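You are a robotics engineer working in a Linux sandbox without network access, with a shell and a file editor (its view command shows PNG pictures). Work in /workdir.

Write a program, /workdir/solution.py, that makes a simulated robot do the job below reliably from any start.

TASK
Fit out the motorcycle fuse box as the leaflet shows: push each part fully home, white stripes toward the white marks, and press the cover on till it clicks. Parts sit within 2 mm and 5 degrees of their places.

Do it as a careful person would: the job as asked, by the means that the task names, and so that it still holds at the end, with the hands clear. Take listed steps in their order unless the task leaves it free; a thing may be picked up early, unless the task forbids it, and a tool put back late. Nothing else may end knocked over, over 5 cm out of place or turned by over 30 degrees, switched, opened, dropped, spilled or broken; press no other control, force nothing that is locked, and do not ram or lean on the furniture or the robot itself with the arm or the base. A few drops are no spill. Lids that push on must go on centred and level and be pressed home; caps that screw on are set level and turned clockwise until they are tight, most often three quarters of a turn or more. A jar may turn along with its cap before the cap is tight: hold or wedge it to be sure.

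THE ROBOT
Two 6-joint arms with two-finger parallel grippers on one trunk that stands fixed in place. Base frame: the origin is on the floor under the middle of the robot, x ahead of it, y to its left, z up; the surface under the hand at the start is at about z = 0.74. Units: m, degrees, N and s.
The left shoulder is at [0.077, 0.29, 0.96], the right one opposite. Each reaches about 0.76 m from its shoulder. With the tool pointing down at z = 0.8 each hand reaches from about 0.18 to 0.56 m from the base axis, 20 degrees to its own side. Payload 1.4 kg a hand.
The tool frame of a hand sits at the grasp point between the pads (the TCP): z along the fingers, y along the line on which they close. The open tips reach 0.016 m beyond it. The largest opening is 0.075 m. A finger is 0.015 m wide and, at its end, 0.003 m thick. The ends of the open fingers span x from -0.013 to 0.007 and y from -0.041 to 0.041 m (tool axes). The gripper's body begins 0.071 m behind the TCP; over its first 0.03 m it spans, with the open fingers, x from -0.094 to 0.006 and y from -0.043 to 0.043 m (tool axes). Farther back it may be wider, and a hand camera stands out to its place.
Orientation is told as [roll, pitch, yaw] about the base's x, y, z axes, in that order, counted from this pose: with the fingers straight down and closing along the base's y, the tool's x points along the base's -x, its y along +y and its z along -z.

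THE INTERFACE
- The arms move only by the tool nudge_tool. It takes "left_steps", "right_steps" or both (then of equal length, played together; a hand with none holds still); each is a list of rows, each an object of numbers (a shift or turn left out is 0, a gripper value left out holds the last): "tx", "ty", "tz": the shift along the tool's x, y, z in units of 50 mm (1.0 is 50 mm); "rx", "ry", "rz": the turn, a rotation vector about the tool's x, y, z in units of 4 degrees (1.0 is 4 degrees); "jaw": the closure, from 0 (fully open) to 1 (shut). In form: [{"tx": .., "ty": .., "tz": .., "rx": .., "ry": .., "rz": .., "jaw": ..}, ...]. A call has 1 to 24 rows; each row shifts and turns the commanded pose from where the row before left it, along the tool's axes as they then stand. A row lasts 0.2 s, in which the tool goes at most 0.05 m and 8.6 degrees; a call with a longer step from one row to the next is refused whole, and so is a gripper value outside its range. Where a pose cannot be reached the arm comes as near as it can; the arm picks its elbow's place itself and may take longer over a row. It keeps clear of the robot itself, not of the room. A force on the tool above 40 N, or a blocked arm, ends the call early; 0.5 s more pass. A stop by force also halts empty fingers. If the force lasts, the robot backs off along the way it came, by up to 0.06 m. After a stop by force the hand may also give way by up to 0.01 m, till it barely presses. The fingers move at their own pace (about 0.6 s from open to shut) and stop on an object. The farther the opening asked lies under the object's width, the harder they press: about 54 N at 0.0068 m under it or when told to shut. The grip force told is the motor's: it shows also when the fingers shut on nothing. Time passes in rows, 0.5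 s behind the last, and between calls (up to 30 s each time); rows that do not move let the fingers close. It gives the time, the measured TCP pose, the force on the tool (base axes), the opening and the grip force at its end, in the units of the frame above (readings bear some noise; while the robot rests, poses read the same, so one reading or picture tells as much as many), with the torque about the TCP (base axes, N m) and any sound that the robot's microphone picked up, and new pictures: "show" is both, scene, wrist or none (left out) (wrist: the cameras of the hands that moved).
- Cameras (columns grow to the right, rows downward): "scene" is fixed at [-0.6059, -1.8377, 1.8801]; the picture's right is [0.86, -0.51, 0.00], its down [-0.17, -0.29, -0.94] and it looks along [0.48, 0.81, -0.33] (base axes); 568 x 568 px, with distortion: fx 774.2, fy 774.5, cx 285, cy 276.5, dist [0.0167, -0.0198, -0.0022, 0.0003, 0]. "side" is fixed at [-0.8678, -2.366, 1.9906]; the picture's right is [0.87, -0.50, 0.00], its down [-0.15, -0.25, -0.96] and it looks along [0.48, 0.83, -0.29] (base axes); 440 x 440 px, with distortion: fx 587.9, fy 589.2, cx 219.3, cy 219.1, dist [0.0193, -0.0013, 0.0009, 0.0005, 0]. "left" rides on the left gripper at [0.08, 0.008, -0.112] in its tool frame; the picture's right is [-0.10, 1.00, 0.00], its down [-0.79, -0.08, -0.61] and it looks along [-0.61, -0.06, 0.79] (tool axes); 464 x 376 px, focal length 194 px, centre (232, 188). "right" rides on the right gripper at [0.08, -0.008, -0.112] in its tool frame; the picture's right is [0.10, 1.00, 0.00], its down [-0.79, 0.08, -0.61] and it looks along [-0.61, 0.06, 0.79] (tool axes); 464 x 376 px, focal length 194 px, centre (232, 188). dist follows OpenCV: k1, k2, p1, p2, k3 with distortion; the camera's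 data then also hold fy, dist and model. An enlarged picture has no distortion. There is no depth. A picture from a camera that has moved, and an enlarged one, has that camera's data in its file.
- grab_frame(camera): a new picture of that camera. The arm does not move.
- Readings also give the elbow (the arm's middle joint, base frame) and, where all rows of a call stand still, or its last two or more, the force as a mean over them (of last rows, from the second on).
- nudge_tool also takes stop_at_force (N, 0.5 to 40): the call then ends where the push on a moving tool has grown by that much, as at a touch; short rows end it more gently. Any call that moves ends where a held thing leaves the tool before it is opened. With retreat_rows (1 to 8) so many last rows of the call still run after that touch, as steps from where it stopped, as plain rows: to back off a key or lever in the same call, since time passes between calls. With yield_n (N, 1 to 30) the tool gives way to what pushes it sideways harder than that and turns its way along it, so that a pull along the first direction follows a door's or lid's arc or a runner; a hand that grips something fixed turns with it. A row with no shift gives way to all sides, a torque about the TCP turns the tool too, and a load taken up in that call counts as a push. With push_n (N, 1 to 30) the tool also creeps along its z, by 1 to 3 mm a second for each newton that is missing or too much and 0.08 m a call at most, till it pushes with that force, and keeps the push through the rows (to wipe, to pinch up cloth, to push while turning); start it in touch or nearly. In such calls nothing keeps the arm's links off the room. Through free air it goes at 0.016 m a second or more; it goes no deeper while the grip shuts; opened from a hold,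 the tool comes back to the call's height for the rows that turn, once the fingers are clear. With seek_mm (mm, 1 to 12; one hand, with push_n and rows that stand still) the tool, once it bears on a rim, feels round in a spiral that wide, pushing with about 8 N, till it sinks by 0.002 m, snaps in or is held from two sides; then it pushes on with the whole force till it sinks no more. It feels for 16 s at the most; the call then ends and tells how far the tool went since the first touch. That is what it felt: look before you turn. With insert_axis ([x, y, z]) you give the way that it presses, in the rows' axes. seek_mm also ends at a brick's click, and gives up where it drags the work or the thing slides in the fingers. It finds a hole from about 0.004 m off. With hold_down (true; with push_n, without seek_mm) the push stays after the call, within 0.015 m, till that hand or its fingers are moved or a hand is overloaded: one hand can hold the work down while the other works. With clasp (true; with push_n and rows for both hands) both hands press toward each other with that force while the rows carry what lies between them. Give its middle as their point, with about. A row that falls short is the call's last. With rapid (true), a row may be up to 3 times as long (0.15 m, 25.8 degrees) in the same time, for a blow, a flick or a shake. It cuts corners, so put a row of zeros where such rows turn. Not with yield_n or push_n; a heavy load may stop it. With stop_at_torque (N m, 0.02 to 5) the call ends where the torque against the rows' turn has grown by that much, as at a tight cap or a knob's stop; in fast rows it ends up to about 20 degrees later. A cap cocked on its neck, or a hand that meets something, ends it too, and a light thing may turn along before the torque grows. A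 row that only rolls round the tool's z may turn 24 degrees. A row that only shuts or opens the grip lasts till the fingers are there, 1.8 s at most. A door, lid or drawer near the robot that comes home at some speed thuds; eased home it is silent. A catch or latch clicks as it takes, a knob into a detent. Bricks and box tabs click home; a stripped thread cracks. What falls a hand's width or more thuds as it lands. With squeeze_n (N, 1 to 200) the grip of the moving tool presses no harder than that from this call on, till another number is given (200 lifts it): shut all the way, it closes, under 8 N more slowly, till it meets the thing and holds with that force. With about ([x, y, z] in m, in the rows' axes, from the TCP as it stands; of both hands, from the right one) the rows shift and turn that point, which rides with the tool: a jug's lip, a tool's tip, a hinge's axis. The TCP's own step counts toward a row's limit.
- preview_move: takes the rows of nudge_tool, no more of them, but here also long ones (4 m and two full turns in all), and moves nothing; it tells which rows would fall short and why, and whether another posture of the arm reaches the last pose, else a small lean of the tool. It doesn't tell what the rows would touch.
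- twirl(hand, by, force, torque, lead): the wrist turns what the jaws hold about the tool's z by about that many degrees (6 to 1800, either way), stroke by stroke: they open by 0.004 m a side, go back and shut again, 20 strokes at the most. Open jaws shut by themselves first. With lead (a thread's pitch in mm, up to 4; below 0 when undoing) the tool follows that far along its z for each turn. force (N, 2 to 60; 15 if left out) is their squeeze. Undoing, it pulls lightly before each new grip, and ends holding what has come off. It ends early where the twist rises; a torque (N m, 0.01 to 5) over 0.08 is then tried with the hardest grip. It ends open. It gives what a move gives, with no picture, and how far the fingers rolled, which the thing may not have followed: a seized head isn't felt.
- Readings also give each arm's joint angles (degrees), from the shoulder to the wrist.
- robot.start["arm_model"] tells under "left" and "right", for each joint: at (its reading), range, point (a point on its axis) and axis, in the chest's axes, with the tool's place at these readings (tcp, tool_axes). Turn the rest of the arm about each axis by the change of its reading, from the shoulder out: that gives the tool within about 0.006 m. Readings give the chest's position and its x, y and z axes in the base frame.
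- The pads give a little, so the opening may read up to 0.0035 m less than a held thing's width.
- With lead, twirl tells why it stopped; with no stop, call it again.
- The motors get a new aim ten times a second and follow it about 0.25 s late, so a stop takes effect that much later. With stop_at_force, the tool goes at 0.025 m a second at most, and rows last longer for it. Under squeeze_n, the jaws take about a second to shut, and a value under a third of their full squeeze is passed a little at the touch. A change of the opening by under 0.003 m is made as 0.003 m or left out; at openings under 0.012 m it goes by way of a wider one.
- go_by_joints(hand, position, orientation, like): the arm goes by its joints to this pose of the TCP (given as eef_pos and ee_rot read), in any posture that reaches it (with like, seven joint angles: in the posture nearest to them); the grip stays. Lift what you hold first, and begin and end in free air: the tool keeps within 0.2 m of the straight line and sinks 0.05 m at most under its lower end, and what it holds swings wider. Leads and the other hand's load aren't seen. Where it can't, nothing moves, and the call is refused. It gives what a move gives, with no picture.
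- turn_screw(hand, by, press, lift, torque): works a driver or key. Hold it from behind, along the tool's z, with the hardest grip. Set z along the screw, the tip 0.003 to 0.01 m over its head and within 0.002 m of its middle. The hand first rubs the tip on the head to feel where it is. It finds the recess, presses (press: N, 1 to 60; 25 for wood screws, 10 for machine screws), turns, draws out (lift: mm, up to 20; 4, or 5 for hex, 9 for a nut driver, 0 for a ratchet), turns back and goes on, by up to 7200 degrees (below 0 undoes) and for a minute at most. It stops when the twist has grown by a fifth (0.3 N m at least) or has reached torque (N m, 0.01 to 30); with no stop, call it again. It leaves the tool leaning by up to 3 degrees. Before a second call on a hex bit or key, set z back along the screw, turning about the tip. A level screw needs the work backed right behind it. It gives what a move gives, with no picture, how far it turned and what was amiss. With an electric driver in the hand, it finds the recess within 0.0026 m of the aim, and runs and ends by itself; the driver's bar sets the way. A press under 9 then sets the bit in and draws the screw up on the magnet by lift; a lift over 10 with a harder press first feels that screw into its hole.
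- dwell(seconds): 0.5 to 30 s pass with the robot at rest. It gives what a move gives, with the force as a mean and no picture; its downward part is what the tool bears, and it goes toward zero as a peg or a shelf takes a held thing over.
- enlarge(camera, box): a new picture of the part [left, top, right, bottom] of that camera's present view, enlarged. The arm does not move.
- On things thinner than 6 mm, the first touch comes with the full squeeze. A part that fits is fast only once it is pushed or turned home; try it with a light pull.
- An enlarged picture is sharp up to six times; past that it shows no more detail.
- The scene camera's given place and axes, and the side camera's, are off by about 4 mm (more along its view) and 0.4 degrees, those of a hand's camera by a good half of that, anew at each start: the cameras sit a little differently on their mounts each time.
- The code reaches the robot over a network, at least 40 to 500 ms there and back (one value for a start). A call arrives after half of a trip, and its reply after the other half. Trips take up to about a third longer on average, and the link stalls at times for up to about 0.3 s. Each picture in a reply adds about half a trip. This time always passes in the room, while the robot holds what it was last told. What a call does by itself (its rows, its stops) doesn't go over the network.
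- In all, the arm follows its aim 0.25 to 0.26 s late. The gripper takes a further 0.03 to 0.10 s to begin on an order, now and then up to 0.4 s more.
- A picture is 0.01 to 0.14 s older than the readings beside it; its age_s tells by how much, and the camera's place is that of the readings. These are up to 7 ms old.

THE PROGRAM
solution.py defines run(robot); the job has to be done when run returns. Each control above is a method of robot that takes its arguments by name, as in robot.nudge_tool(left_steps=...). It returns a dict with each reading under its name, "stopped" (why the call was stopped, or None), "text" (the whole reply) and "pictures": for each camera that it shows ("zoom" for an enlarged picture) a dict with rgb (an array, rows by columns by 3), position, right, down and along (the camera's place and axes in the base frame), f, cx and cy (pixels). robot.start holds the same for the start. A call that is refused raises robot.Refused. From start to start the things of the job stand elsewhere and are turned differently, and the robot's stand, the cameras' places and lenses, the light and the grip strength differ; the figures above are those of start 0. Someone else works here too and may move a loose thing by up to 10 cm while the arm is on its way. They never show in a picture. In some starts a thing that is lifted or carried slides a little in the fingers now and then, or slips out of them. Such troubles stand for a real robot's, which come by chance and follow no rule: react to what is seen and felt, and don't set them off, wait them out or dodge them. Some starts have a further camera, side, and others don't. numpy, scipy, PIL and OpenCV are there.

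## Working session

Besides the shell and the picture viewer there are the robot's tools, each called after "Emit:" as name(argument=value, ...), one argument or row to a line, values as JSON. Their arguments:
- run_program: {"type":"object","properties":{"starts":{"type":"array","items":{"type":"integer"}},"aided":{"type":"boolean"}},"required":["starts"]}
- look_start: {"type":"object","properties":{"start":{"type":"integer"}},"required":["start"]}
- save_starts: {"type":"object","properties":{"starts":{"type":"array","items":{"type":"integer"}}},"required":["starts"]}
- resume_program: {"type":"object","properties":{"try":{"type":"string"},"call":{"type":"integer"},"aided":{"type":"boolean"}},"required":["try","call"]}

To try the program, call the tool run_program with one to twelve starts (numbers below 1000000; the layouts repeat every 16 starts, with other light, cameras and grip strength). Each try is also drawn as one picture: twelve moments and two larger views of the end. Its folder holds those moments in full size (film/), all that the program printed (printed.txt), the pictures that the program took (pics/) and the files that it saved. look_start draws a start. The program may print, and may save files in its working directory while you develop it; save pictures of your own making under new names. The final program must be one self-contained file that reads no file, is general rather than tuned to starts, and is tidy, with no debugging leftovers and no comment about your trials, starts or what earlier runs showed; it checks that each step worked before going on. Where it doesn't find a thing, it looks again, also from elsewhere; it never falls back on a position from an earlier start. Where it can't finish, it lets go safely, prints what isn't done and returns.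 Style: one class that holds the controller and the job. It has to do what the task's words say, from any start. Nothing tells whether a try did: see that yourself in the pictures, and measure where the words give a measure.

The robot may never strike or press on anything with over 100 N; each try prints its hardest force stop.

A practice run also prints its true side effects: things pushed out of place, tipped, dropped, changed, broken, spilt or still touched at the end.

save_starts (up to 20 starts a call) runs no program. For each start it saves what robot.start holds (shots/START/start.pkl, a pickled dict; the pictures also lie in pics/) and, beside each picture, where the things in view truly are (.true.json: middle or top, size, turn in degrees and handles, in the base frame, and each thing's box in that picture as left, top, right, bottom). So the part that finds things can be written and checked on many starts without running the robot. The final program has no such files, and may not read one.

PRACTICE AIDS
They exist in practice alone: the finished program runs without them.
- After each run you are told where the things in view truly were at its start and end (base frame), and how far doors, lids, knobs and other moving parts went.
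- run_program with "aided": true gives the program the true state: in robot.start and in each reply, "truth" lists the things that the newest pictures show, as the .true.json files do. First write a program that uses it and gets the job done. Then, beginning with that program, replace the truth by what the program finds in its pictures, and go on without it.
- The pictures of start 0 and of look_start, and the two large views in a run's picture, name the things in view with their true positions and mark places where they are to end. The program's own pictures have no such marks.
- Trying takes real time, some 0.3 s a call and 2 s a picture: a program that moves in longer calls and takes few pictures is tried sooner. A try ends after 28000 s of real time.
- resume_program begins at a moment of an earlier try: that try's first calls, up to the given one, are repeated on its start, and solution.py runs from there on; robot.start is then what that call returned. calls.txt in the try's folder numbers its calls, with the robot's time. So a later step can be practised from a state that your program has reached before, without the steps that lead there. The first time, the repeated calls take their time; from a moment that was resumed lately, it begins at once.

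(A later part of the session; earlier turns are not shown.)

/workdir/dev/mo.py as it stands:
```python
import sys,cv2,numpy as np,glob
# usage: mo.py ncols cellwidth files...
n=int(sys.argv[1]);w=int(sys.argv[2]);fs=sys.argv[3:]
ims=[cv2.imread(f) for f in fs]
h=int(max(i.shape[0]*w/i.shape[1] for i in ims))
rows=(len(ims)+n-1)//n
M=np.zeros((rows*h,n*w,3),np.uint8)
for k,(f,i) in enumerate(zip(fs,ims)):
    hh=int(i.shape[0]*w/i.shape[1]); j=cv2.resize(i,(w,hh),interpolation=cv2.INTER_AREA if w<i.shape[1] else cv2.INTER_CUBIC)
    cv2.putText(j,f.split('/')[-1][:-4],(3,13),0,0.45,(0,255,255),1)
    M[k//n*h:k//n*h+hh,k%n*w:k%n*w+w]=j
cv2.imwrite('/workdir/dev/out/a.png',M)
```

Emit:
run_program(
  starts=[201,202,203,204,205,206,207,208,209,210,211,212],
)

```text
start 201: the program ran to its end; ended at 2417 s after 1338 calls; force stops 0; side effects: none; picture: runs/058_start201/film.png
truly, at the start (base frame, m): red blade fuse middle [0.317, 0.035, 0.742], turned 125.0 degrees; green blade fuse middle [0.313, 0.206, 0.742], turned 102.0 degrees; blue blade fuse middle [0.595, 0.292, 0.742], turned 23.0 degrees; orange blade fuse middle [0.643, 0.189, 0.742], turned -121.0 degrees; yellow blade fuse middle [0.47, 0.372, 0.742], turned 176.0 degrees; purple blade fuse middle [0.426, 0.027, 0.742], turned 145.0 degrees; black relay middle [0.538, 0.073, 0.754], turned -95.0 degrees; black relay middle [0.565, -0.475, 0.754], turned -10.0 degrees; black relay middle [0.327, -0.295, 0.754], turned 143.0 degrees; flasher can middle [0.683, 0.32, 0.755], turned -33.0 degrees; ignition module middle [0.498, -0.276, 0.752], turned -67.0 degrees; brown diode middle [0.638, 0.102, 0.746], turned 100.0 degrees; clear fuse cover middle [0.352, -0.115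, 0.752], turned -124.0 degrees; fuse holder middle [0.535, 0.21, 0.748], turned -90.0 degrees
truly, at the end (base frame, m): red blade fuse middle [0.51, -0.005, 0.777], turned 90.0 degrees; green blade fuse middle [0.51, -0.031, 0.777], turned -90.0 degrees; blue blade fuse middle [0.51, -0.057, 0.777], turned -90.0 degrees; orange blade fuse middle [0.51, -0.083, 0.777], turned 90.0 degrees; yellow blade fuse middle [0.51, -0.109, 0.777], turned -90.0 degrees; purple blade fuse middle [0.51, -0.135, 0.777], turned 90.0 degrees; black relay middle [0.562, 0.005, 0.782], turned -90.0 degrees; black relay middle [0.562, -0.045, 0.782], turned -91.0 degrees; black relay middle [0.562, -0.095, 0.782], turned -90.0 degrees; flasher can middle [0.562, -0.145, 0.786], turned -90.0 degrees; ignition module middle [0.614, -0.03, 0.791], turned -90.0 degrees; brown diode middle [0.614, -0.12, 0.779], turned -90.0 degrees; clear fuse cover middle [0.51, -0.07, 0.779], turned 90.0 degrees; relay holder middle [0.609, -0.335, 0.748], turned -94.0 degrees; fuse holder middle [0.535, 0.21, 0.748], turned -90.0 degrees
flasher: the part is not where it was
blue fuse: the fingers came up against something
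All parts are home and the cover is on.

start 202: the program ran to its end; ended at 2986 s after 1650 calls; force stops 0; side effects: none; picture: runs/058_start202/film.png
truly, at the start (base frame, m): red blade fuse middle [0.358, 0.131, 0.742], turned -10.0 degrees; green blade fuse middle [0.463, 0.211, 0.742], turned -52.0 degrees; blue blade fuse middle [0.355, 0.077, 0.742], turned 153.0 degrees; black relay middle [0.39, -0.327, 0.754], turned -41.0 degrees; black relay middle [0.665, -0.436, 0.754], turned 8.0 degrees; black relay middle [0.521, -0.332, 0.754], turned -158.0 degrees; flasher can middle [0.353, -0.056, 0.755], turned 30.0 degrees; ignition module middle [0.34, -0.507, 0.752], turned 102.0 degrees; brown diode middle [0.701, 0.114, 0.746], turned 175.0 degrees; clear fuse cover middle [0.324, -0.236, 0.752], turned -4.0 degrees; relay holder middle [0.545, -0.45, 0.748], turned -90.0 degrees
truly, at the end (base frame, m): red blade fuse middle [0.51, -0.105, 0.777], turned -90.0 degrees; green blade fuse middle [0.51, -0.131, 0.777], turned 90.0 degrees; blue blade fuse middle [0.51, -0.157, 0.777], turned 90.0 degrees; orange blade fuse middle [0.51, -0.183, 0.777], turned -90.0 degrees; yellow blade fuse middle [0.51, -0.209, 0.777], turned -90.0 degrees; purple blade fuse middle [0.51, -0.235, 0.777], turned 90.0 degrees; black relay middle [0.562, -0.195, 0.782], turned -90.0 degrees; black relay middle [0.562, -0.095, 0.782], turned -90.0 degrees; black relay middle [0.562, -0.145, 0.782], turned -90.0 degrees; flasher can middle [0.562, -0.245, 0.786], turned -90.0 degrees; ignition module middle [0.614, -0.13, 0.791], turned -90.0 degrees; brown diode middle [0.614, -0.22, 0.779], turned -90.0 degrees; clear fuse cover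 middle [0.51, -0.17, 0.779], turned -90.0 degrees; relay holder middle [0.545, -0.45, 0.748], turned -90.0 degrees
purple fuse: it is out of reach
All parts are home and the cover is on.

start 203: the program ran to its end; ended at 2230 s after 1373 calls; force stops 1, the hardest at 40 N; side effects: none; picture: runs/058_start203/film.png
truly, at the start (base frame, m): red blade fuse middle [0.443, 0.061, 0.742], turned -118.0 degrees; green blade fuse middle [0.344, 0.252, 0.742], turned -153.0 degrees; blue blade fuse middle [0.682, 0.124, 0.742], turned -58.0 degrees; orange blade fuse middle [0.676, 0.193, 0.742], turned 48.0 degrees; yellow blade fuse middle [0.617, 0.154, 0.742], turned 6.0 degrees; purple blade fuse middle [0.37, 0.052, 0.742], turned -153.0 degrees; black relay middle [0.46, -0.389, 0.754], turned 122.0 degrees; black relay middle [0.494, -0.184, 0.754], turned -164.0 degrees; black relay middle [0.526, -0.466, 0.754], turned 45.0 degrees; flasher can middle [0.512, 0.401, 0.755], turned 93.0 degrees; ignition module middle [0.409, -0.299, 0.752], turned -159.0 degrees; brown diode middle [0.688, -0.065, 0.746], turned 67.0 degrees; clear fuse cover middle [0.353, -0.089, 0.752], turned -98.0 degrees; fuse holder middle [0.535, 0.26, 0.748], turned -90.0 degrees; relay holder middle [0.545, -0.3, 0.748], turned -90.0 degrees
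truly, at the end (base frame, m): red blade fuse middle [0.51, 0.045, 0.777], turned -90.0 degrees; green blade fuse middle [0.51, 0.019, 0.777], turned -90.0 degrees; blue blade fuse middle [0.51, -0.007, 0.777], turned -90.0 degrees; orange blade fuse middle [0.51, -0.033, 0.777], turned -90.0 degrees; yellow blade fuse middle [0.51, -0.059, 0.777], turned 90.0 degrees; purple blade fuse middle [0.51, -0.085, 0.777], turned 90.0 degrees; black relay middle [0.562, -0.045, 0.782], turned -91.0 degrees; black relay middle [0.562, 0.055, 0.782], turned -90.0 degrees; black relay middle [0.562, 0.005, 0.782], turned -90.0 degrees; flasher can middle [0.562, -0.095, 0.786], turned -89.0 degrees; ignition module middle [0.614, 0.02, 0.791], turned -91.0 degrees; brown diode middle [0.614, -0.07, 0.779], turned 89.0 degrees; clear fuse cover middle [0.51, -0.02, 0.779], turned 90.0 degrees; relay holder middle [0.545, -0.3, 0.748], turned -90.0 degrees; fuse holder middle [0.535, 0.26, 0.748], turned -90.0 degrees
flasher: stopped in row 7 (left hand): the held thing left the tool
red fuse: the arm fell short
All parts are home and the cover is on.

start 204: the program ran to its end; ended at 2305 s after 1470 calls; force stops 1, the hardest at 40 N; side effects: none; picture: runs/058_start204/film.png
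truly, at the start (base frame, m): red blade fuse middle [0.39, 0.21, 0.742], turned -137.0 degrees; green blade fuse middle [0.677, 0.136, 0.742], turned -23.0 degrees; blue blade fuse middle [0.423, 0.038, 0.742], turned 47.0 degrees; orange blade fuse middle [0.323, 0.273, 0.742], turned -141.0 degrees; yellow blade fuse middle [0.368, 0.004, 0.742], turned -89.0 degrees; purple blade fuse middle [0.651, 0.085, 0.742], turned 82.0 degrees; black relay middle [0.704, -0.309, 0.754], turned -179.0 degrees; black relay middle [0.404, -0.154, 0.754], turned -38.0 degrees; black relay middle [0.41, -0.289, 0.754], turned -155.0 degrees; flasher can middle [0.489, 0.051, 0.758], turned 77.0 degrees; ignition module middle [0.647, -0.481, 0.752], turned -46.0 degrees; brown diode middle [0.604, 0.079, 0.746], turned -138.0 degrees; clear fuse cover middle [0.314, -0.128, 0.752], turned 87.0 degrees; fuse holder middle [0.535, 0.21, 0.748], turned -90.0 degrees; relay holder middle [0.545, -0.35, 0.748], turned -90.0 degrees
truly, at the end (base frame, m): red blade fuse middle [0.51, -0.005, 0.777], turned -90.0 degrees; green blade fuse middle [0.51, -0.031, 0.777], turned -90.0 degrees; blue blade fuse middle [0.51, -0.057, 0.777], turned 90.0 degrees; orange blade fuse middle [0.51, -0.083, 0.777], turned -90.0 degrees; yellow blade fuse middle [0.51, -0.109, 0.777], turned -90.0 degrees; purple blade fuse middle [0.51, -0.135, 0.777], turned 90.0 degrees; black relay middle [0.562, -0.095, 0.782], turned -90.0 degrees; black relay middle [0.562, 0.005, 0.782], turned -90.0 degrees; black relay middle [0.562, -0.045, 0.783], turned -90.0 degrees; flasher can middle [0.561, -0.145, 0.786], turned -90.0 degrees; ignition module middle [0.614, -0.03, 0.791], turned -90.0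 degrees; brown diode middle [0.614, -0.12, 0.779], turned -90.0 degrees; clear fuse cover middle [0.51, -0.07, 0.779], turned 90.0 degrees; relay holder middle [0.545, -0.35, 0.748], turned -90.0 degrees; fuse holder middle [0.535, 0.21, 0.748], turned -90.0 degrees
flasher: the fingers came down on something
flasher: stopped in row 1 (left hand): the force on the tool passed its limit at 40 N (the readings are from after the stop)
green fuse: the part is not where it was
purple fuse: the fingers came up against something
purple fuse: the fingers came up against something
All parts are home and the cover is on.

start 205: the program ran to its end; ended at 2042 s after 1248 calls; force stops 0; side effects: none; picture: runs/058_start205/film.png
truly, at the start (base frame, m): red blade fuse middle [0.355, 0.164, 0.742], turned 51.0 degrees; green blade fuse middle [0.357, 0.286, 0.742], turned -112.0 degrees; blue blade fuse middle [0.492, 0.196, 0.742], turned 143.0 degrees; orange blade fuse middle [0.333, 0.077, 0.742], turned 79.0 degrees; yellow blade fuse middle [0.41, 0.168, 0.742], turned 104.0 degrees; purple blade fuse middle [0.668, -0.038, 0.742], turned -161.0 degrees; black relay middle [0.385, -0.06, 0.754], turned -78.0 degrees; black relay middle [0.764, -0.064, 0.754], turned 29.0 degrees; black relay middle [0.48, -0.404, 0.754], turned -23.0 degrees; flasher can middle [0.585, 0.21, 0.755], turned -134.0 degrees; ignition module middle [0.616, -0.432, 0.752], turned 49.0 degrees; brown diode middle [0.412, 0.074, 0.746], turned 29.0 degrees; clear fuse cover middle [0.304, -0.169, 0.752], turned 70.0 degrees; relay holder middle [0.545, -0.25, 0.748], turned -90.0 degrees; fuse holder middle [0.535, 0.31, 0.748], turned -90.0 degrees
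truly, at the end (base frame, m): red blade fuse middle [0.51, 0.095, 0.777], turned -90.0 degrees; green blade fuse middle [0.51, 0.069, 0.777], turned -90.0 degrees; blue blade fuse middle [0.51, 0.043, 0.777], turned 90.0 degrees; orange blade fuse middle [0.51, 0.017, 0.777], turned -90.0 degrees; yellow blade fuse middle [0.51, -0.009, 0.777], turned -90.0 degrees; purple blade fuse middle [0.51, -0.035, 0.777], turned 90.0 degrees; black relay middle [0.562, 0.105, 0.782], turned -90.0 degrees; black relay middle [0.562, 0.055, 0.782], turned -90.0 degrees; black relay middle [0.562, 0.005, 0.782], turned -90.0 degrees; flasher can middle [0.562, -0.045, 0.786], turned -90.0 degrees; ignition module middle [0.614, 0.07, 0.79], turned -90.0 degrees; brown diode middle [0.614, -0.02, 0.779], turned -90.0 degrees; clear fuse cover middle [0.51, 0.03, 0.779], turned 90.0 degrees; fuse holder middle [0.535, 0.31, 0.748], turned -90.0 degrees; relay holder middle [0.545, -0.25, 0.748], turned -90.0 degrees
blue fuse: the part is not where it was
All parts are home and the cover is on.

start 206: the program ran to its end; ended at 2727 s after 1450 calls; force stops 0; side effects: none; picture: runs/058_start206/film.png
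truly, at the start (base frame, m): green blade fuse middle [0.447, 0.199, 0.742], turned -169.0 degrees; blue blade fuse middle [0.593, 0.183, 0.742], turned -72.0 degrees; orange blade fuse middle [0.366, 0.114, 0.742], turned 54.0 degrees; yellow blade fuse middle [0.4, 0.194, 0.742], turned 100.0 degrees; purple blade fuse middle [0.546, 0.184, 0.742], turned -149.0 degrees; black relay middle [0.67, -0.011, 0.754], turned -73.0 degrees; black relay middle [0.391, 0.005, 0.754], turned -10.0 degrees; black relay middle [0.66, -0.163, 0.754], turned 28.0 degrees; flasher can middle [0.327, 0.26, 0.755], turned 26.0 degrees; ignition module middle [0.451, -0.399, 0.752], turned 67.0 degrees; brown diode middle [0.404, 0.054, 0.746], turned -124.0 degrees; clear fuse cover middle [0.353, -0.228, 0.752], turned 81.0 degrees; fuse holder middle [0.535, 0.31, 0.748], turned -90.0 degrees; relay holder middle [0.545, -0.25, 0.748], turned -90.0 degrees
truly, at the end (base frame, m): red blade fuse middle [0.51, 0.095, 0.777], turned -90.0 degrees; green blade fuse middle [0.51, 0.069, 0.777], turned -90.0 degrees; blue blade fuse middle [0.51, 0.043, 0.777], turned 90.0 degrees; orange blade fuse middle [0.51, 0.017, 0.777], turned 90.0 degrees; yellow blade fuse middle [0.51, -0.009, 0.777], turned -90.0 degrees; purple blade fuse middle [0.51, -0.035, 0.777], turned -90.0 degrees; black relay middle [0.562, 0.005, 0.782], turned -90.0 degrees; black relay middle [0.562, 0.105, 0.782], turned -90.0 degrees; black relay middle [0.562, 0.055, 0.782], turned -90.0 degrees; flasher can middle [0.562, -0.046, 0.787], turned -91.0 degrees; ignition module middle [0.614, 0.07, 0.791], turned -90.0 degrees; brown diode middle [0.614, -0.02, 0.779], turned -90.0 degrees; clear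 fuse cover middle [0.51, 0.03, 0.779], turned 90.0 degrees; fuse holder middle [0.535, 0.31, 0.748], turned -90.0 degrees; relay holder middle [0.545, -0.25, 0.748], turned -90.0 degrees
diode: stopped in row 11 (left hand): the held thing left the tool
flasher: it lies turned in the fingers
flasher: it lies turned in the fingers
flasher: stopped in row 1 (right hand): the held thing left the tool
All parts are home and the cover is on.

start 207: the program ran to its end; ended at 2275 s after 1353 calls; force stops 1, the hardest at 40 N; side effects: none; picture: runs/058_start207/film.png
truly, at the start (base frame, m): red blade fuse middle [0.479, 0.109, 0.742], turned 77.0 degrees; green blade fuse middle [0.549, 0.401, 0.742], turned -120.0 degrees; orange blade fuse middle [0.628, 0.15, 0.742], turned -136.0 degrees; yellow blade fuse middle [0.471, 0.26, 0.742], turned 7.0 degrees; purple blade fuse middle [0.482, 0.067, 0.742], turned 11.0 degrees; black relay middle [0.435, -0.116, 0.754], turned 176.0 degrees; black relay middle [0.743, -0.382, 0.754], turned -160.0 degrees; black relay middle [0.756, -0.317, 0.754], turned 168.0 degrees; flasher can middle [0.361, 0.144, 0.755], turned -162.0 degrees; ignition module middle [0.715, -0.227, 0.752], turned 8.0 degrees; brown diode middle [0.336, 0.265, 0.746], turned 13.0 degrees; clear fuse cover middle [0.385, -0.014, 0.752], turned 24.0 degrees; fuse holder middle [0.585, 0.26, 0.748], turned -90.0 degrees; relay holder middle [0.595, -0.3, 0.748], turned -90.0 degrees
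truly, at the end (base frame, m): red blade fuse middle [0.56, 0.045, 0.777], turned -90.0 degrees; green blade fuse middle [0.56, 0.019, 0.777], turned 90.0 degrees; blue blade fuse middle [0.56, -0.007, 0.777], turned 90.0 degrees; orange blade fuse middle [0.56, -0.033, 0.777], turned -90.0 degrees; yellow blade fuse middle [0.56, -0.059, 0.777], turned -90.0 degrees; purple blade fuse middle [0.56, -0.085, 0.777], turned 90.0 degrees; black relay middle [0.612, 0.055, 0.782], turned -90.0 degrees; black relay middle [0.612, 0.004, 0.783], turned -91.0 degrees; black relay middle [0.612, -0.045, 0.783], turned -90.0 degrees; flasher can middle [0.612, -0.095, 0.786], turned -89.0 degrees; ignition module middle [0.664, 0.019, 0.791], turned -90.0 degrees; brown diode middle [0.664, -0.07, 0.779], turned 89.0 degrees; clear fuse cover middle [0.56, -0.02, 0.779], turned -90.0 degrees; relay holder middle [0.595, -0.3, 0.748], turned -90.0 degrees; fuse holder middle [0.585, 0.26, 0.748], turned -90.0 degrees
ignition module: stopped in row 7 (right hand): the held thing left the tool
ignition module: stopped in row 8 (right hand): the held thing left the tool
diode: the part is not where it was
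blue fuse: the fingers missed the part
All parts are home and the cover is on.

start 208: the program ran to its end; ended at 2158 s after 1391 calls; force stops 0; side effects: none; picture: runs/058_start208/film.png
truly, at the start (base frame, m): red blade fuse middle [0.584, 0.049, 0.742], turned 146.0 degrees; green blade fuse middle [0.474, 0.023, 0.742], turned 66.0 degrees; blue blade fuse middle [0.535, 0.074, 0.742], turned -63.0 degrees; orange blade fuse middle [0.366, 0.062, 0.742], turned 164.0 degrees; black relay middle [0.346, -0.029, 0.754], turned 33.0 degrees; black relay middle [0.414, -0.271, 0.754], turned -54.0 degrees; black relay middle [0.406, -0.381, 0.754], turned 33.0 degrees; flasher can middle [0.519, 0.324, 0.755], turned -34.0 degrees; ignition module middle [0.421, -0.491, 0.752], turned -148.0 degrees; brown diode middle [0.414, 0.222, 0.746], turned 95.0 degrees; clear fuse cover middle [0.35, -0.137, 0.752], turned -13.0 degrees; fuse holder middle [0.535, 0.16, 0.748], turned -90.0 degrees; relay holder middle [0.545, -0.4, 0.748], turned -90.0 degrees
truly, at the end (base frame, m): red blade fuse middle [0.51, -0.055, 0.777], turned -90.0 degrees; green blade fuse middle [0.51, -0.081, 0.777], turned -90.0 degrees; blue blade fuse middle [0.51, -0.107, 0.777], turned -90.0 degrees; orange blade fuse middle [0.51, -0.133, 0.777], turned -90.0 degrees; yellow blade fuse middle [0.51, -0.159, 0.777], turned 90.0 degrees; purple blade fuse middle [0.51, -0.185, 0.777], turned 90.0 degrees; black relay middle [0.562, -0.095, 0.782], turned -90.0 degrees; black relay middle [0.562, -0.045, 0.782], turned -91.0 degrees; black relay middle [0.562, -0.145, 0.782], turned -90.0 degrees; flasher can middle [0.562, -0.195, 0.786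], turned -89.0 degrees; ignition module middle [0.614, -0.08, 0.79], turned -90.0 degrees; brown diode middle [0.614, -0.17, 0.779], turned -90.0 degrees; clear fuse cover middle [0.51, -0.12, 0.779], turned 90.0 degrees; relay holder middle [0.545, -0.4, 0.748], turned -90.0 degrees
All parts are home and the cover is on.

start 209: the program ran to its end; ended at 2004 s after 1168 calls; force stops 1, the hardest at 41 N; side effects: none; picture: runs/058_start209/film.png
truly, at the start (base frame, m): red blade fuse middle [0.494, 0.195, 0.742], turned -45.0 degrees; green blade fuse middle [0.436, 0.206, 0.742], turned 146.0 degrees; blue blade fuse middle [0.435, 0.034, 0.742], turned -157.0 degrees; orange blade fuse middle [0.393, 0.008, 0.742], turned -108.0 degrees; yellow blade fuse middle [0.326, 0.086, 0.742], turned -91.0 degrees; purple blade fuse middle [0.588, 0.495, 0.742], turned -82.0 degrees; black relay middle [0.686, -0.206, 0.754], turned 66.0 degrees; black relay middle [0.689, 0.014, 0.754], turned -58.0 degrees; black relay middle [0.376, -0.327, 0.754], turned -136.0 degrees; flasher can middle [0.32, 0.161, 0.755], turned -173.0 degrees; ignition module middle [0.59, -0.25, 0.772], turned -90.0 degrees; brown diode middle [0.38, 0.358, 0.746], turned -161.0 degrees; clear fuse cover middle [0.356, -0.097, 0.752], turned -126.0 degrees; relay holder middle [0.545, -0.25, 0.748], turned -90.0 degrees; fuse holder middle [0.535, 0.31, 0.748], turned -90.0 degrees
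truly, at the end (base frame, m): red blade fuse middle [0.51, 0.095, 0.777], turned -90.0 degrees; green blade fuse middle [0.51, 0.069, 0.777], turned 90.0 degrees; blue blade fuse middle [0.51, 0.043, 0.777], turned 90.0 degrees; orange blade fuse middle [0.51, 0.017, 0.777], turned -90.0 degrees; yellow blade fuse middle [0.51, -0.009, 0.777], turned -90.0 degrees; purple blade fuse middle [0.51, -0.035, 0.777], turned -90.0 degrees; black relay middle [0.562, 0.105, 0.782], turned -90.0 degrees; black relay middle [0.562, 0.055, 0.782], turned -90.0 degrees; black relay middle [0.562, 0.005, 0.782], turned -90.0 degrees; flasher can middle [0.562, -0.045, 0.786], turned -90.0 degrees; ignition module middle [0.615, 0.07, 0.791], turned -90.0 degrees; brown diode middle [0.614, -0.02, 0.779], turned 91.0 degrees; clear fuse cover middle [0.51, 0.03, 0.779], turned -90.0 degrees; fuse holder middle [0.535, 0.31, 0.748], turned -90.0 degrees; relay holder middle [0.545, -0.25, 0.748], turned -90.0 degrees
purple fuse: the part is not where it was
red fuse: the fingers came up against something
All parts are home and the cover is on.

start 210: the program ran to its end; ended at 2297 s after 1453 calls; force stops 2, the hardest at 43 N; side effects: none; picture: runs/058_start210/film.png
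truly, at the start (base frame, m): red blade fuse middle [0.442, 0.268, 0.742], turned -10.0 degrees; green blade fuse middle [0.408, 0.051, 0.742], turned -174.0 degrees; blue blade fuse middle [0.465, 0.16, 0.742], turned 180.0 degrees; purple blade fuse middle [0.458, -0.159, 0.742], turned 179.0 degrees; black relay middle [0.488, -0.462, 0.754], turned -63.0 degrees; black relay middle [0.566, -0.23, 0.754], turned 162.0 degrees; black relay middle [0.492, -0.522, 0.754], turned 133.0 degrees; flasher can middle [0.358, 0.14, 0.755], turned -78.0 degrees; ignition module middle [0.737, -0.292, 0.752], turned -22.0 degrees; brown diode middle [0.464, 0.211, 0.746], turned -116.0 degrees; clear fuse cover middle [0.384, -0.153, 0.752], turned 93.0 degrees; fuse holder middle [0.585, 0.21, 0.748], turned -90.0 degrees; relay holder middle [0.595, -0.35, 0.748], turned -90.0 degrees
truly, at the end (base frame, m): red blade fuse middle [0.56, -0.005, 0.777], turned 90.0 degrees; green blade fuse middle [0.56, -0.031, 0.777], turned 90.0 degrees; blue blade fuse middle [0.56, -0.057, 0.777], turned -90.0 degrees; orange blade fuse middle [0.56, -0.083, 0.777], turned -90.0 degrees; yellow blade fuse middle [0.56, -0.109, 0.777], turned 90.0 degrees; purple blade fuse middle [0.56, -0.135, 0.777], turned 90.0 degrees; black relay middle [0.612, -0.095, 0.782], turned -89.0 degrees; black relay middle [0.612, 0.004, 0.783], turned -90.0 degrees; black relay middle [0.612, -0.045, 0.783], turned -90.0 degrees; flasher can middle [0.612, -0.145, 0.786], turned -89.0 degrees; ignition module middle [0.664, -0.03, 0.791], turned -90.0 degrees; brown diode middle [0.664, -0.12, 0.779], turned -90.0 degrees; clear fuse cover middle [0.56, -0.07, 0.779], turned -90.0 degrees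; relay holder middle [0.595, -0.35, 0.748], turned -90.0 degrees
lights relay: it does not go down
All parts are home and the cover is on.

start 211: the program ran to its end; ended at 2758 s after 1428 calls; force stops 0; side effects: none; picture: runs/058_start211/film.png
truly, at the start (base frame, m): green blade fuse middle [0.582, 0.05, 0.742], turned -175.0 degrees; blue blade fuse middle [0.538, 0.041, 0.742], turned 165.0 degrees; orange blade fuse middle [0.401, -0.084, 0.742], turned -102.0 degrees; yellow blade fuse middle [0.456, 0.078, 0.742], turned -3.0 degrees; black relay middle [0.426, -0.208, 0.754], turned 127.0 degrees; black relay middle [0.44, -0.442, 0.754], turned 75.0 degrees; black relay middle [0.621, -0.549, 0.754], turned 157.0 degrees; flasher can middle [0.357, 0.235, 0.755], turned -94.0 degrees; ignition module middle [0.44, -0.299, 0.752], turned 96.0 degrees; brown diode middle [0.481, 0.257, 0.746], turned -145.0 degrees; clear fuse cover middle [0.339, -0.114, 0.752], turned -95.0 degrees; relay holder middle [0.595, -0.4, 0.748], turned -90.0 degrees
truly, at the end (base frame, m): red blade fuse middle [0.56, -0.055, 0.777], turned -90.0 degrees; green blade fuse middle [0.56, -0.081, 0.777], turned 90.0 degrees; blue blade fuse middle [0.56, -0.107, 0.777], turned -90.0 degrees; orange blade fuse middle [0.56, -0.133, 0.777], turned -90.0 degrees; yellow blade fuse middle [0.56, -0.159, 0.777], turned -90.0 degrees; purple blade fuse middle [0.56, -0.185, 0.777], turned 90.0 degrees; black relay middle [0.612, -0.045, 0.782], turned -89.0 degrees; black relay middle [0.612, -0.145, 0.783], turned -90.0 degrees; black relay middle [0.612, -0.095, 0.782], turned -89.0 degrees; flasher can middle [0.612, -0.195, 0.786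], turned -89.0 degrees; ignition module middle [0.665, -0.08, 0.791], turned -90.0 degrees; brown diode middle [0.664, -0.17, 0.779], turned -90.0 degrees; clear fuse cover middle [0.56, -0.12, 0.779], turned 90.0 degrees; relay holder middle [0.595, -0.4, 0.748], turned -90.0 degrees
flasher: stopped in row 7 (left hand): the held thing left the tool
red fuse: the fingers came up against something
All parts are home and the cover is on.

start 212: the program ran to its end; ended at 2120 s after 1328 calls; force stops 0; side effects: none; picture: runs/058_start212/film.png
truly, at the start (base frame, m): red blade fuse middle [0.37, 0.115, 0.742], turned 129.0 degrees; green blade fuse middle [0.472, -0.02, 0.742], turned -48.0 degrees; orange blade fuse middle [0.383, 0.0, 0.742], turned -147.0 degrees; yellow blade fuse middle [0.532, 0.103, 0.742], turned 157.0 degrees; purple blade fuse middle [0.708, 0.065, 0.742], turned 69.0 degrees; black relay middle [0.425, -0.303, 0.754], turned 0.0 degrees; black relay middle [0.573, -0.207, 0.756], turned -90.0 degrees; black relay middle [0.464, -0.368, 0.754], turned 149.0 degrees; flasher can middle [0.706, 0.151, 0.755], turned -179.0 degrees; ignition module middle [0.674, -0.249, 0.759], turned -27.0 degrees; brown diode middle [0.456, 0.329, 0.746], turned 162.0 degrees; clear fuse cover middle [0.438, -0.148, 0.752], turned 68.0 degrees; fuse holder middle [0.585, 0.21, 0.748], turned -90.0 degrees; relay holder middle [0.595, -0.35, 0.748], turned -90.0 degrees
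truly, at the end (base frame, m): red blade fuse middle [0.56, -0.005, 0.777], turned -90.0 degrees; green blade fuse middle [0.56, -0.031, 0.777], turned -90.0 degrees; blue blade fuse middle [0.56, -0.057, 0.777], turned -90.0 degrees; orange blade fuse middle [0.56, -0.083, 0.777], turned -90.0 degrees; yellow blade fuse middle [0.56, -0.109, 0.777], turned 90.0 degrees; purple blade fuse middle [0.56, -0.135, 0.777], turned 90.0 degrees; black relay middle [0.612, -0.095, 0.783], turned -90.0 degrees; black relay middle [0.612, 0.005, 0.782], turned -91.0 degrees; black relay middle [0.612, -0.045, 0.782], turned -90.0 degrees; flasher can middle [0.612, -0.145, 0.786], turned -89.0 degrees; ignition module middle [0.664, -0.03, 0.79], turned -90.0 degrees; brown diode middle [0.664, -0.12, 0.779], turned -90.0 degrees; clear fuse cover middle [0.56, -0.07, 0.779], turned -90.0 degrees; relay holder middle [0.595, -0.35, 0.748], turned -90.0 degrees
All parts are home and the cover is on.
```

```bash
cd /workdir && md5sum solution.py dev/solution_058.py runs/058_start212/solution.py && grep -n "open(\|truth\|imwrite\|pickle\|print(" solution.py; grep -c "held thing left" runs/058_start*/printed.txt; tail -qn1 runs/058_start*/printed.txt | sort | uniq -c; python3 dev/mo.py 3 440 $(for s in 202 206 207 209 211 212; do ls runs/058_start$s/film/11_*; done)
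```

```text
ae15817f2588fe5b91aa0c58d13d7650  solution.py
ae15817f2588fe5b91aa0c58d13d7650  dev/solution_058.py
ae15817f2588fe5b91aa0c58d13d7650  runs/058_start212/solution.py
2128:                print(f"{part.name if part else step.__name__}: {str(trouble).partition(';')[0]}")
2298:        print("Not done: " + ", ".join(missing) if missing else "All parts are home and the cover is on.")
runs/058_start201/printed.txt:0
runs/058_start202/printed.txt:0
runs/058_start203/printed.txt:1
runs/058_start204/printed.txt:0
runs/058_start205/printed.txt:0
runs/058_start206/printed.txt:2
runs/058_start207/printed.txt:2
runs/058_start208/printed.txt:0
runs/058_start209/printed.txt:0
runs/058_start210/printed.txt:0
runs/058_start211/printed.txt:1
runs/058_start212/printed.txt:0
     12 All parts are home and the cover is on.
```

View /workdir/dev/out/a.png

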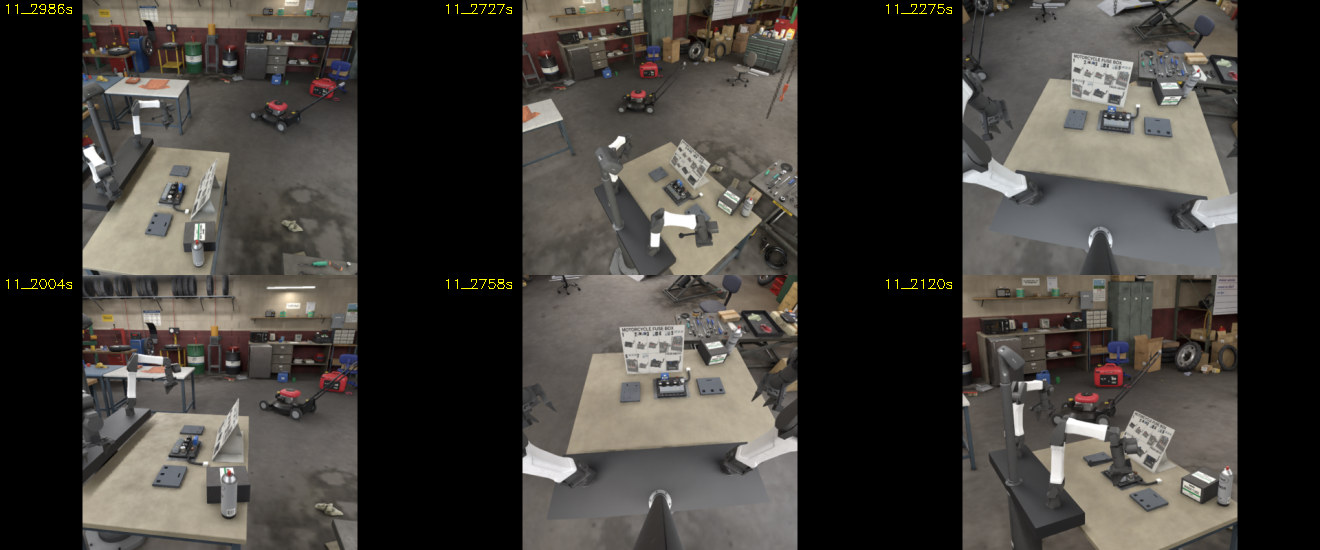

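```bash
cd /workdir && md5sum solution.py dev/solution_058.py && python3 -m py_compile solution.py && echo compiled && wc -l solution.py && grep -nE '^(class|def|import|from) ' solution.py && echo '--- file access / truth / leftovers:' && grep -nE 'open\(|pickle|np\.load|imread|imwrite|truth|\.save\(|TODO|DEBUG|debug' solution.py; echo done
```

```text
ae15817f2588fe5b91aa0c58d13d7650  solution.py
ae15817f2588fe5b91aa0c58d13d7650  dev/solution_058.py
compiled
2302 solution.py
8:import contextlib
9:import functools
10:import itertools
11:from types import SimpleNamespace as Record
13:import cv2
14:import numpy as np
15:from scipy.spatial import ConvexHull
16:from scipy.spatial.transform import Rotation
25:def turn(vector):
30:def turn_of(matrix):
35:def pose(rotation=None, position=None):
44:def inverse(m):
48:def apply(m, points):
52:def shifted(m, shift):
56:def nudged(m, twist):
61:def twist_to(a, b):
66:def apart(a, b):
72:def unit(vector):
77:def frame(y_axis, z_axis):
104:def shoulder(side):
108:def arm_chain(side, joints):
119:def arm_pose(side, joints):
123:def arm_joints(side, poses):
143:def read_pose(reading, name):
148:def camera_pose(picture):
153:def rows_between(a, b):
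160:def jaw_for(opening):
165:def piece(points, paint=None):
174:def block(xs, ys, zs, paint=None, bevel=0.0):
184:def around(middle, size):
188:def drum(rings, paint=None, middle=(0, 0), sides=40):
195:def shape(pieces, slants=()):
208:def gaps(a, place_a, b, place_b):
223:def room(body, place, things):
232:def ray_spans(body, eye, points):
243:def hidden_by(things, eye, points):
290:def blades(kind, width, length):
297:def stripe(face, top):
301:def part_shape(kind, paint):
320:def faceted_relay():
327:def leaflet_shape():
333:def box_shape():
363:def hand_shape(side, opening):
390:def project(view, points):
397:def sight(view, pixels):
403:def inside(view, pixels, margin=2):
408:def sample(image, pixels):
413:def outline(body, place, view, spacing):
459:def edge_strength(paints, step, level):
473:def find_edges(view, line, reach):
490:def pixel_slopes(view, line, place):
499:def belief(shift, tilt, axes=None):
506:def fit_edges(body, place, views, prior, expected=None, reaches=(6, 4, 3, 2), spacing=5):
538:def evidence(fit):
543:def edge_maps(view, paint, shrink):
558:def slide_search(body, place, view, radius, shrink):
585:def convincing(part, fit):
589:def best_roll(part, fit, view, prior):
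597:def look_alikes(part, fits, view, prior):
617:def tones(ratios):
623:def swatches():
635:def painted(view, paint):
651:def silhouettes(view, things):
662:def shows_paint(view, thing, place):
669:def at_height(view, pixels, height):
689:def new_part(name, kind, paint, x=0, y=0):
700:def show_facets(part, on_box):
707:def hold_at(part, place, width):
717:def holds(part, closings, floor, toward, tilts):
741:def seats_of(part):
746:def drawn_back(place, distance):
750:def finger_marks(opening):
756:def overhang(part, hold):
766:def touches():
781:def resting_axes(part):
790:def alike(part, a, b):
796:def resting(part, up, yaw=0.0):
802:def stable_up(part, place):
810:def handing_cost(gap):
817:class Trouble(Exception):
821:class FuseBoxFitter:
2301:def run(robot):
--- file access / truth / leftovers:
done
```

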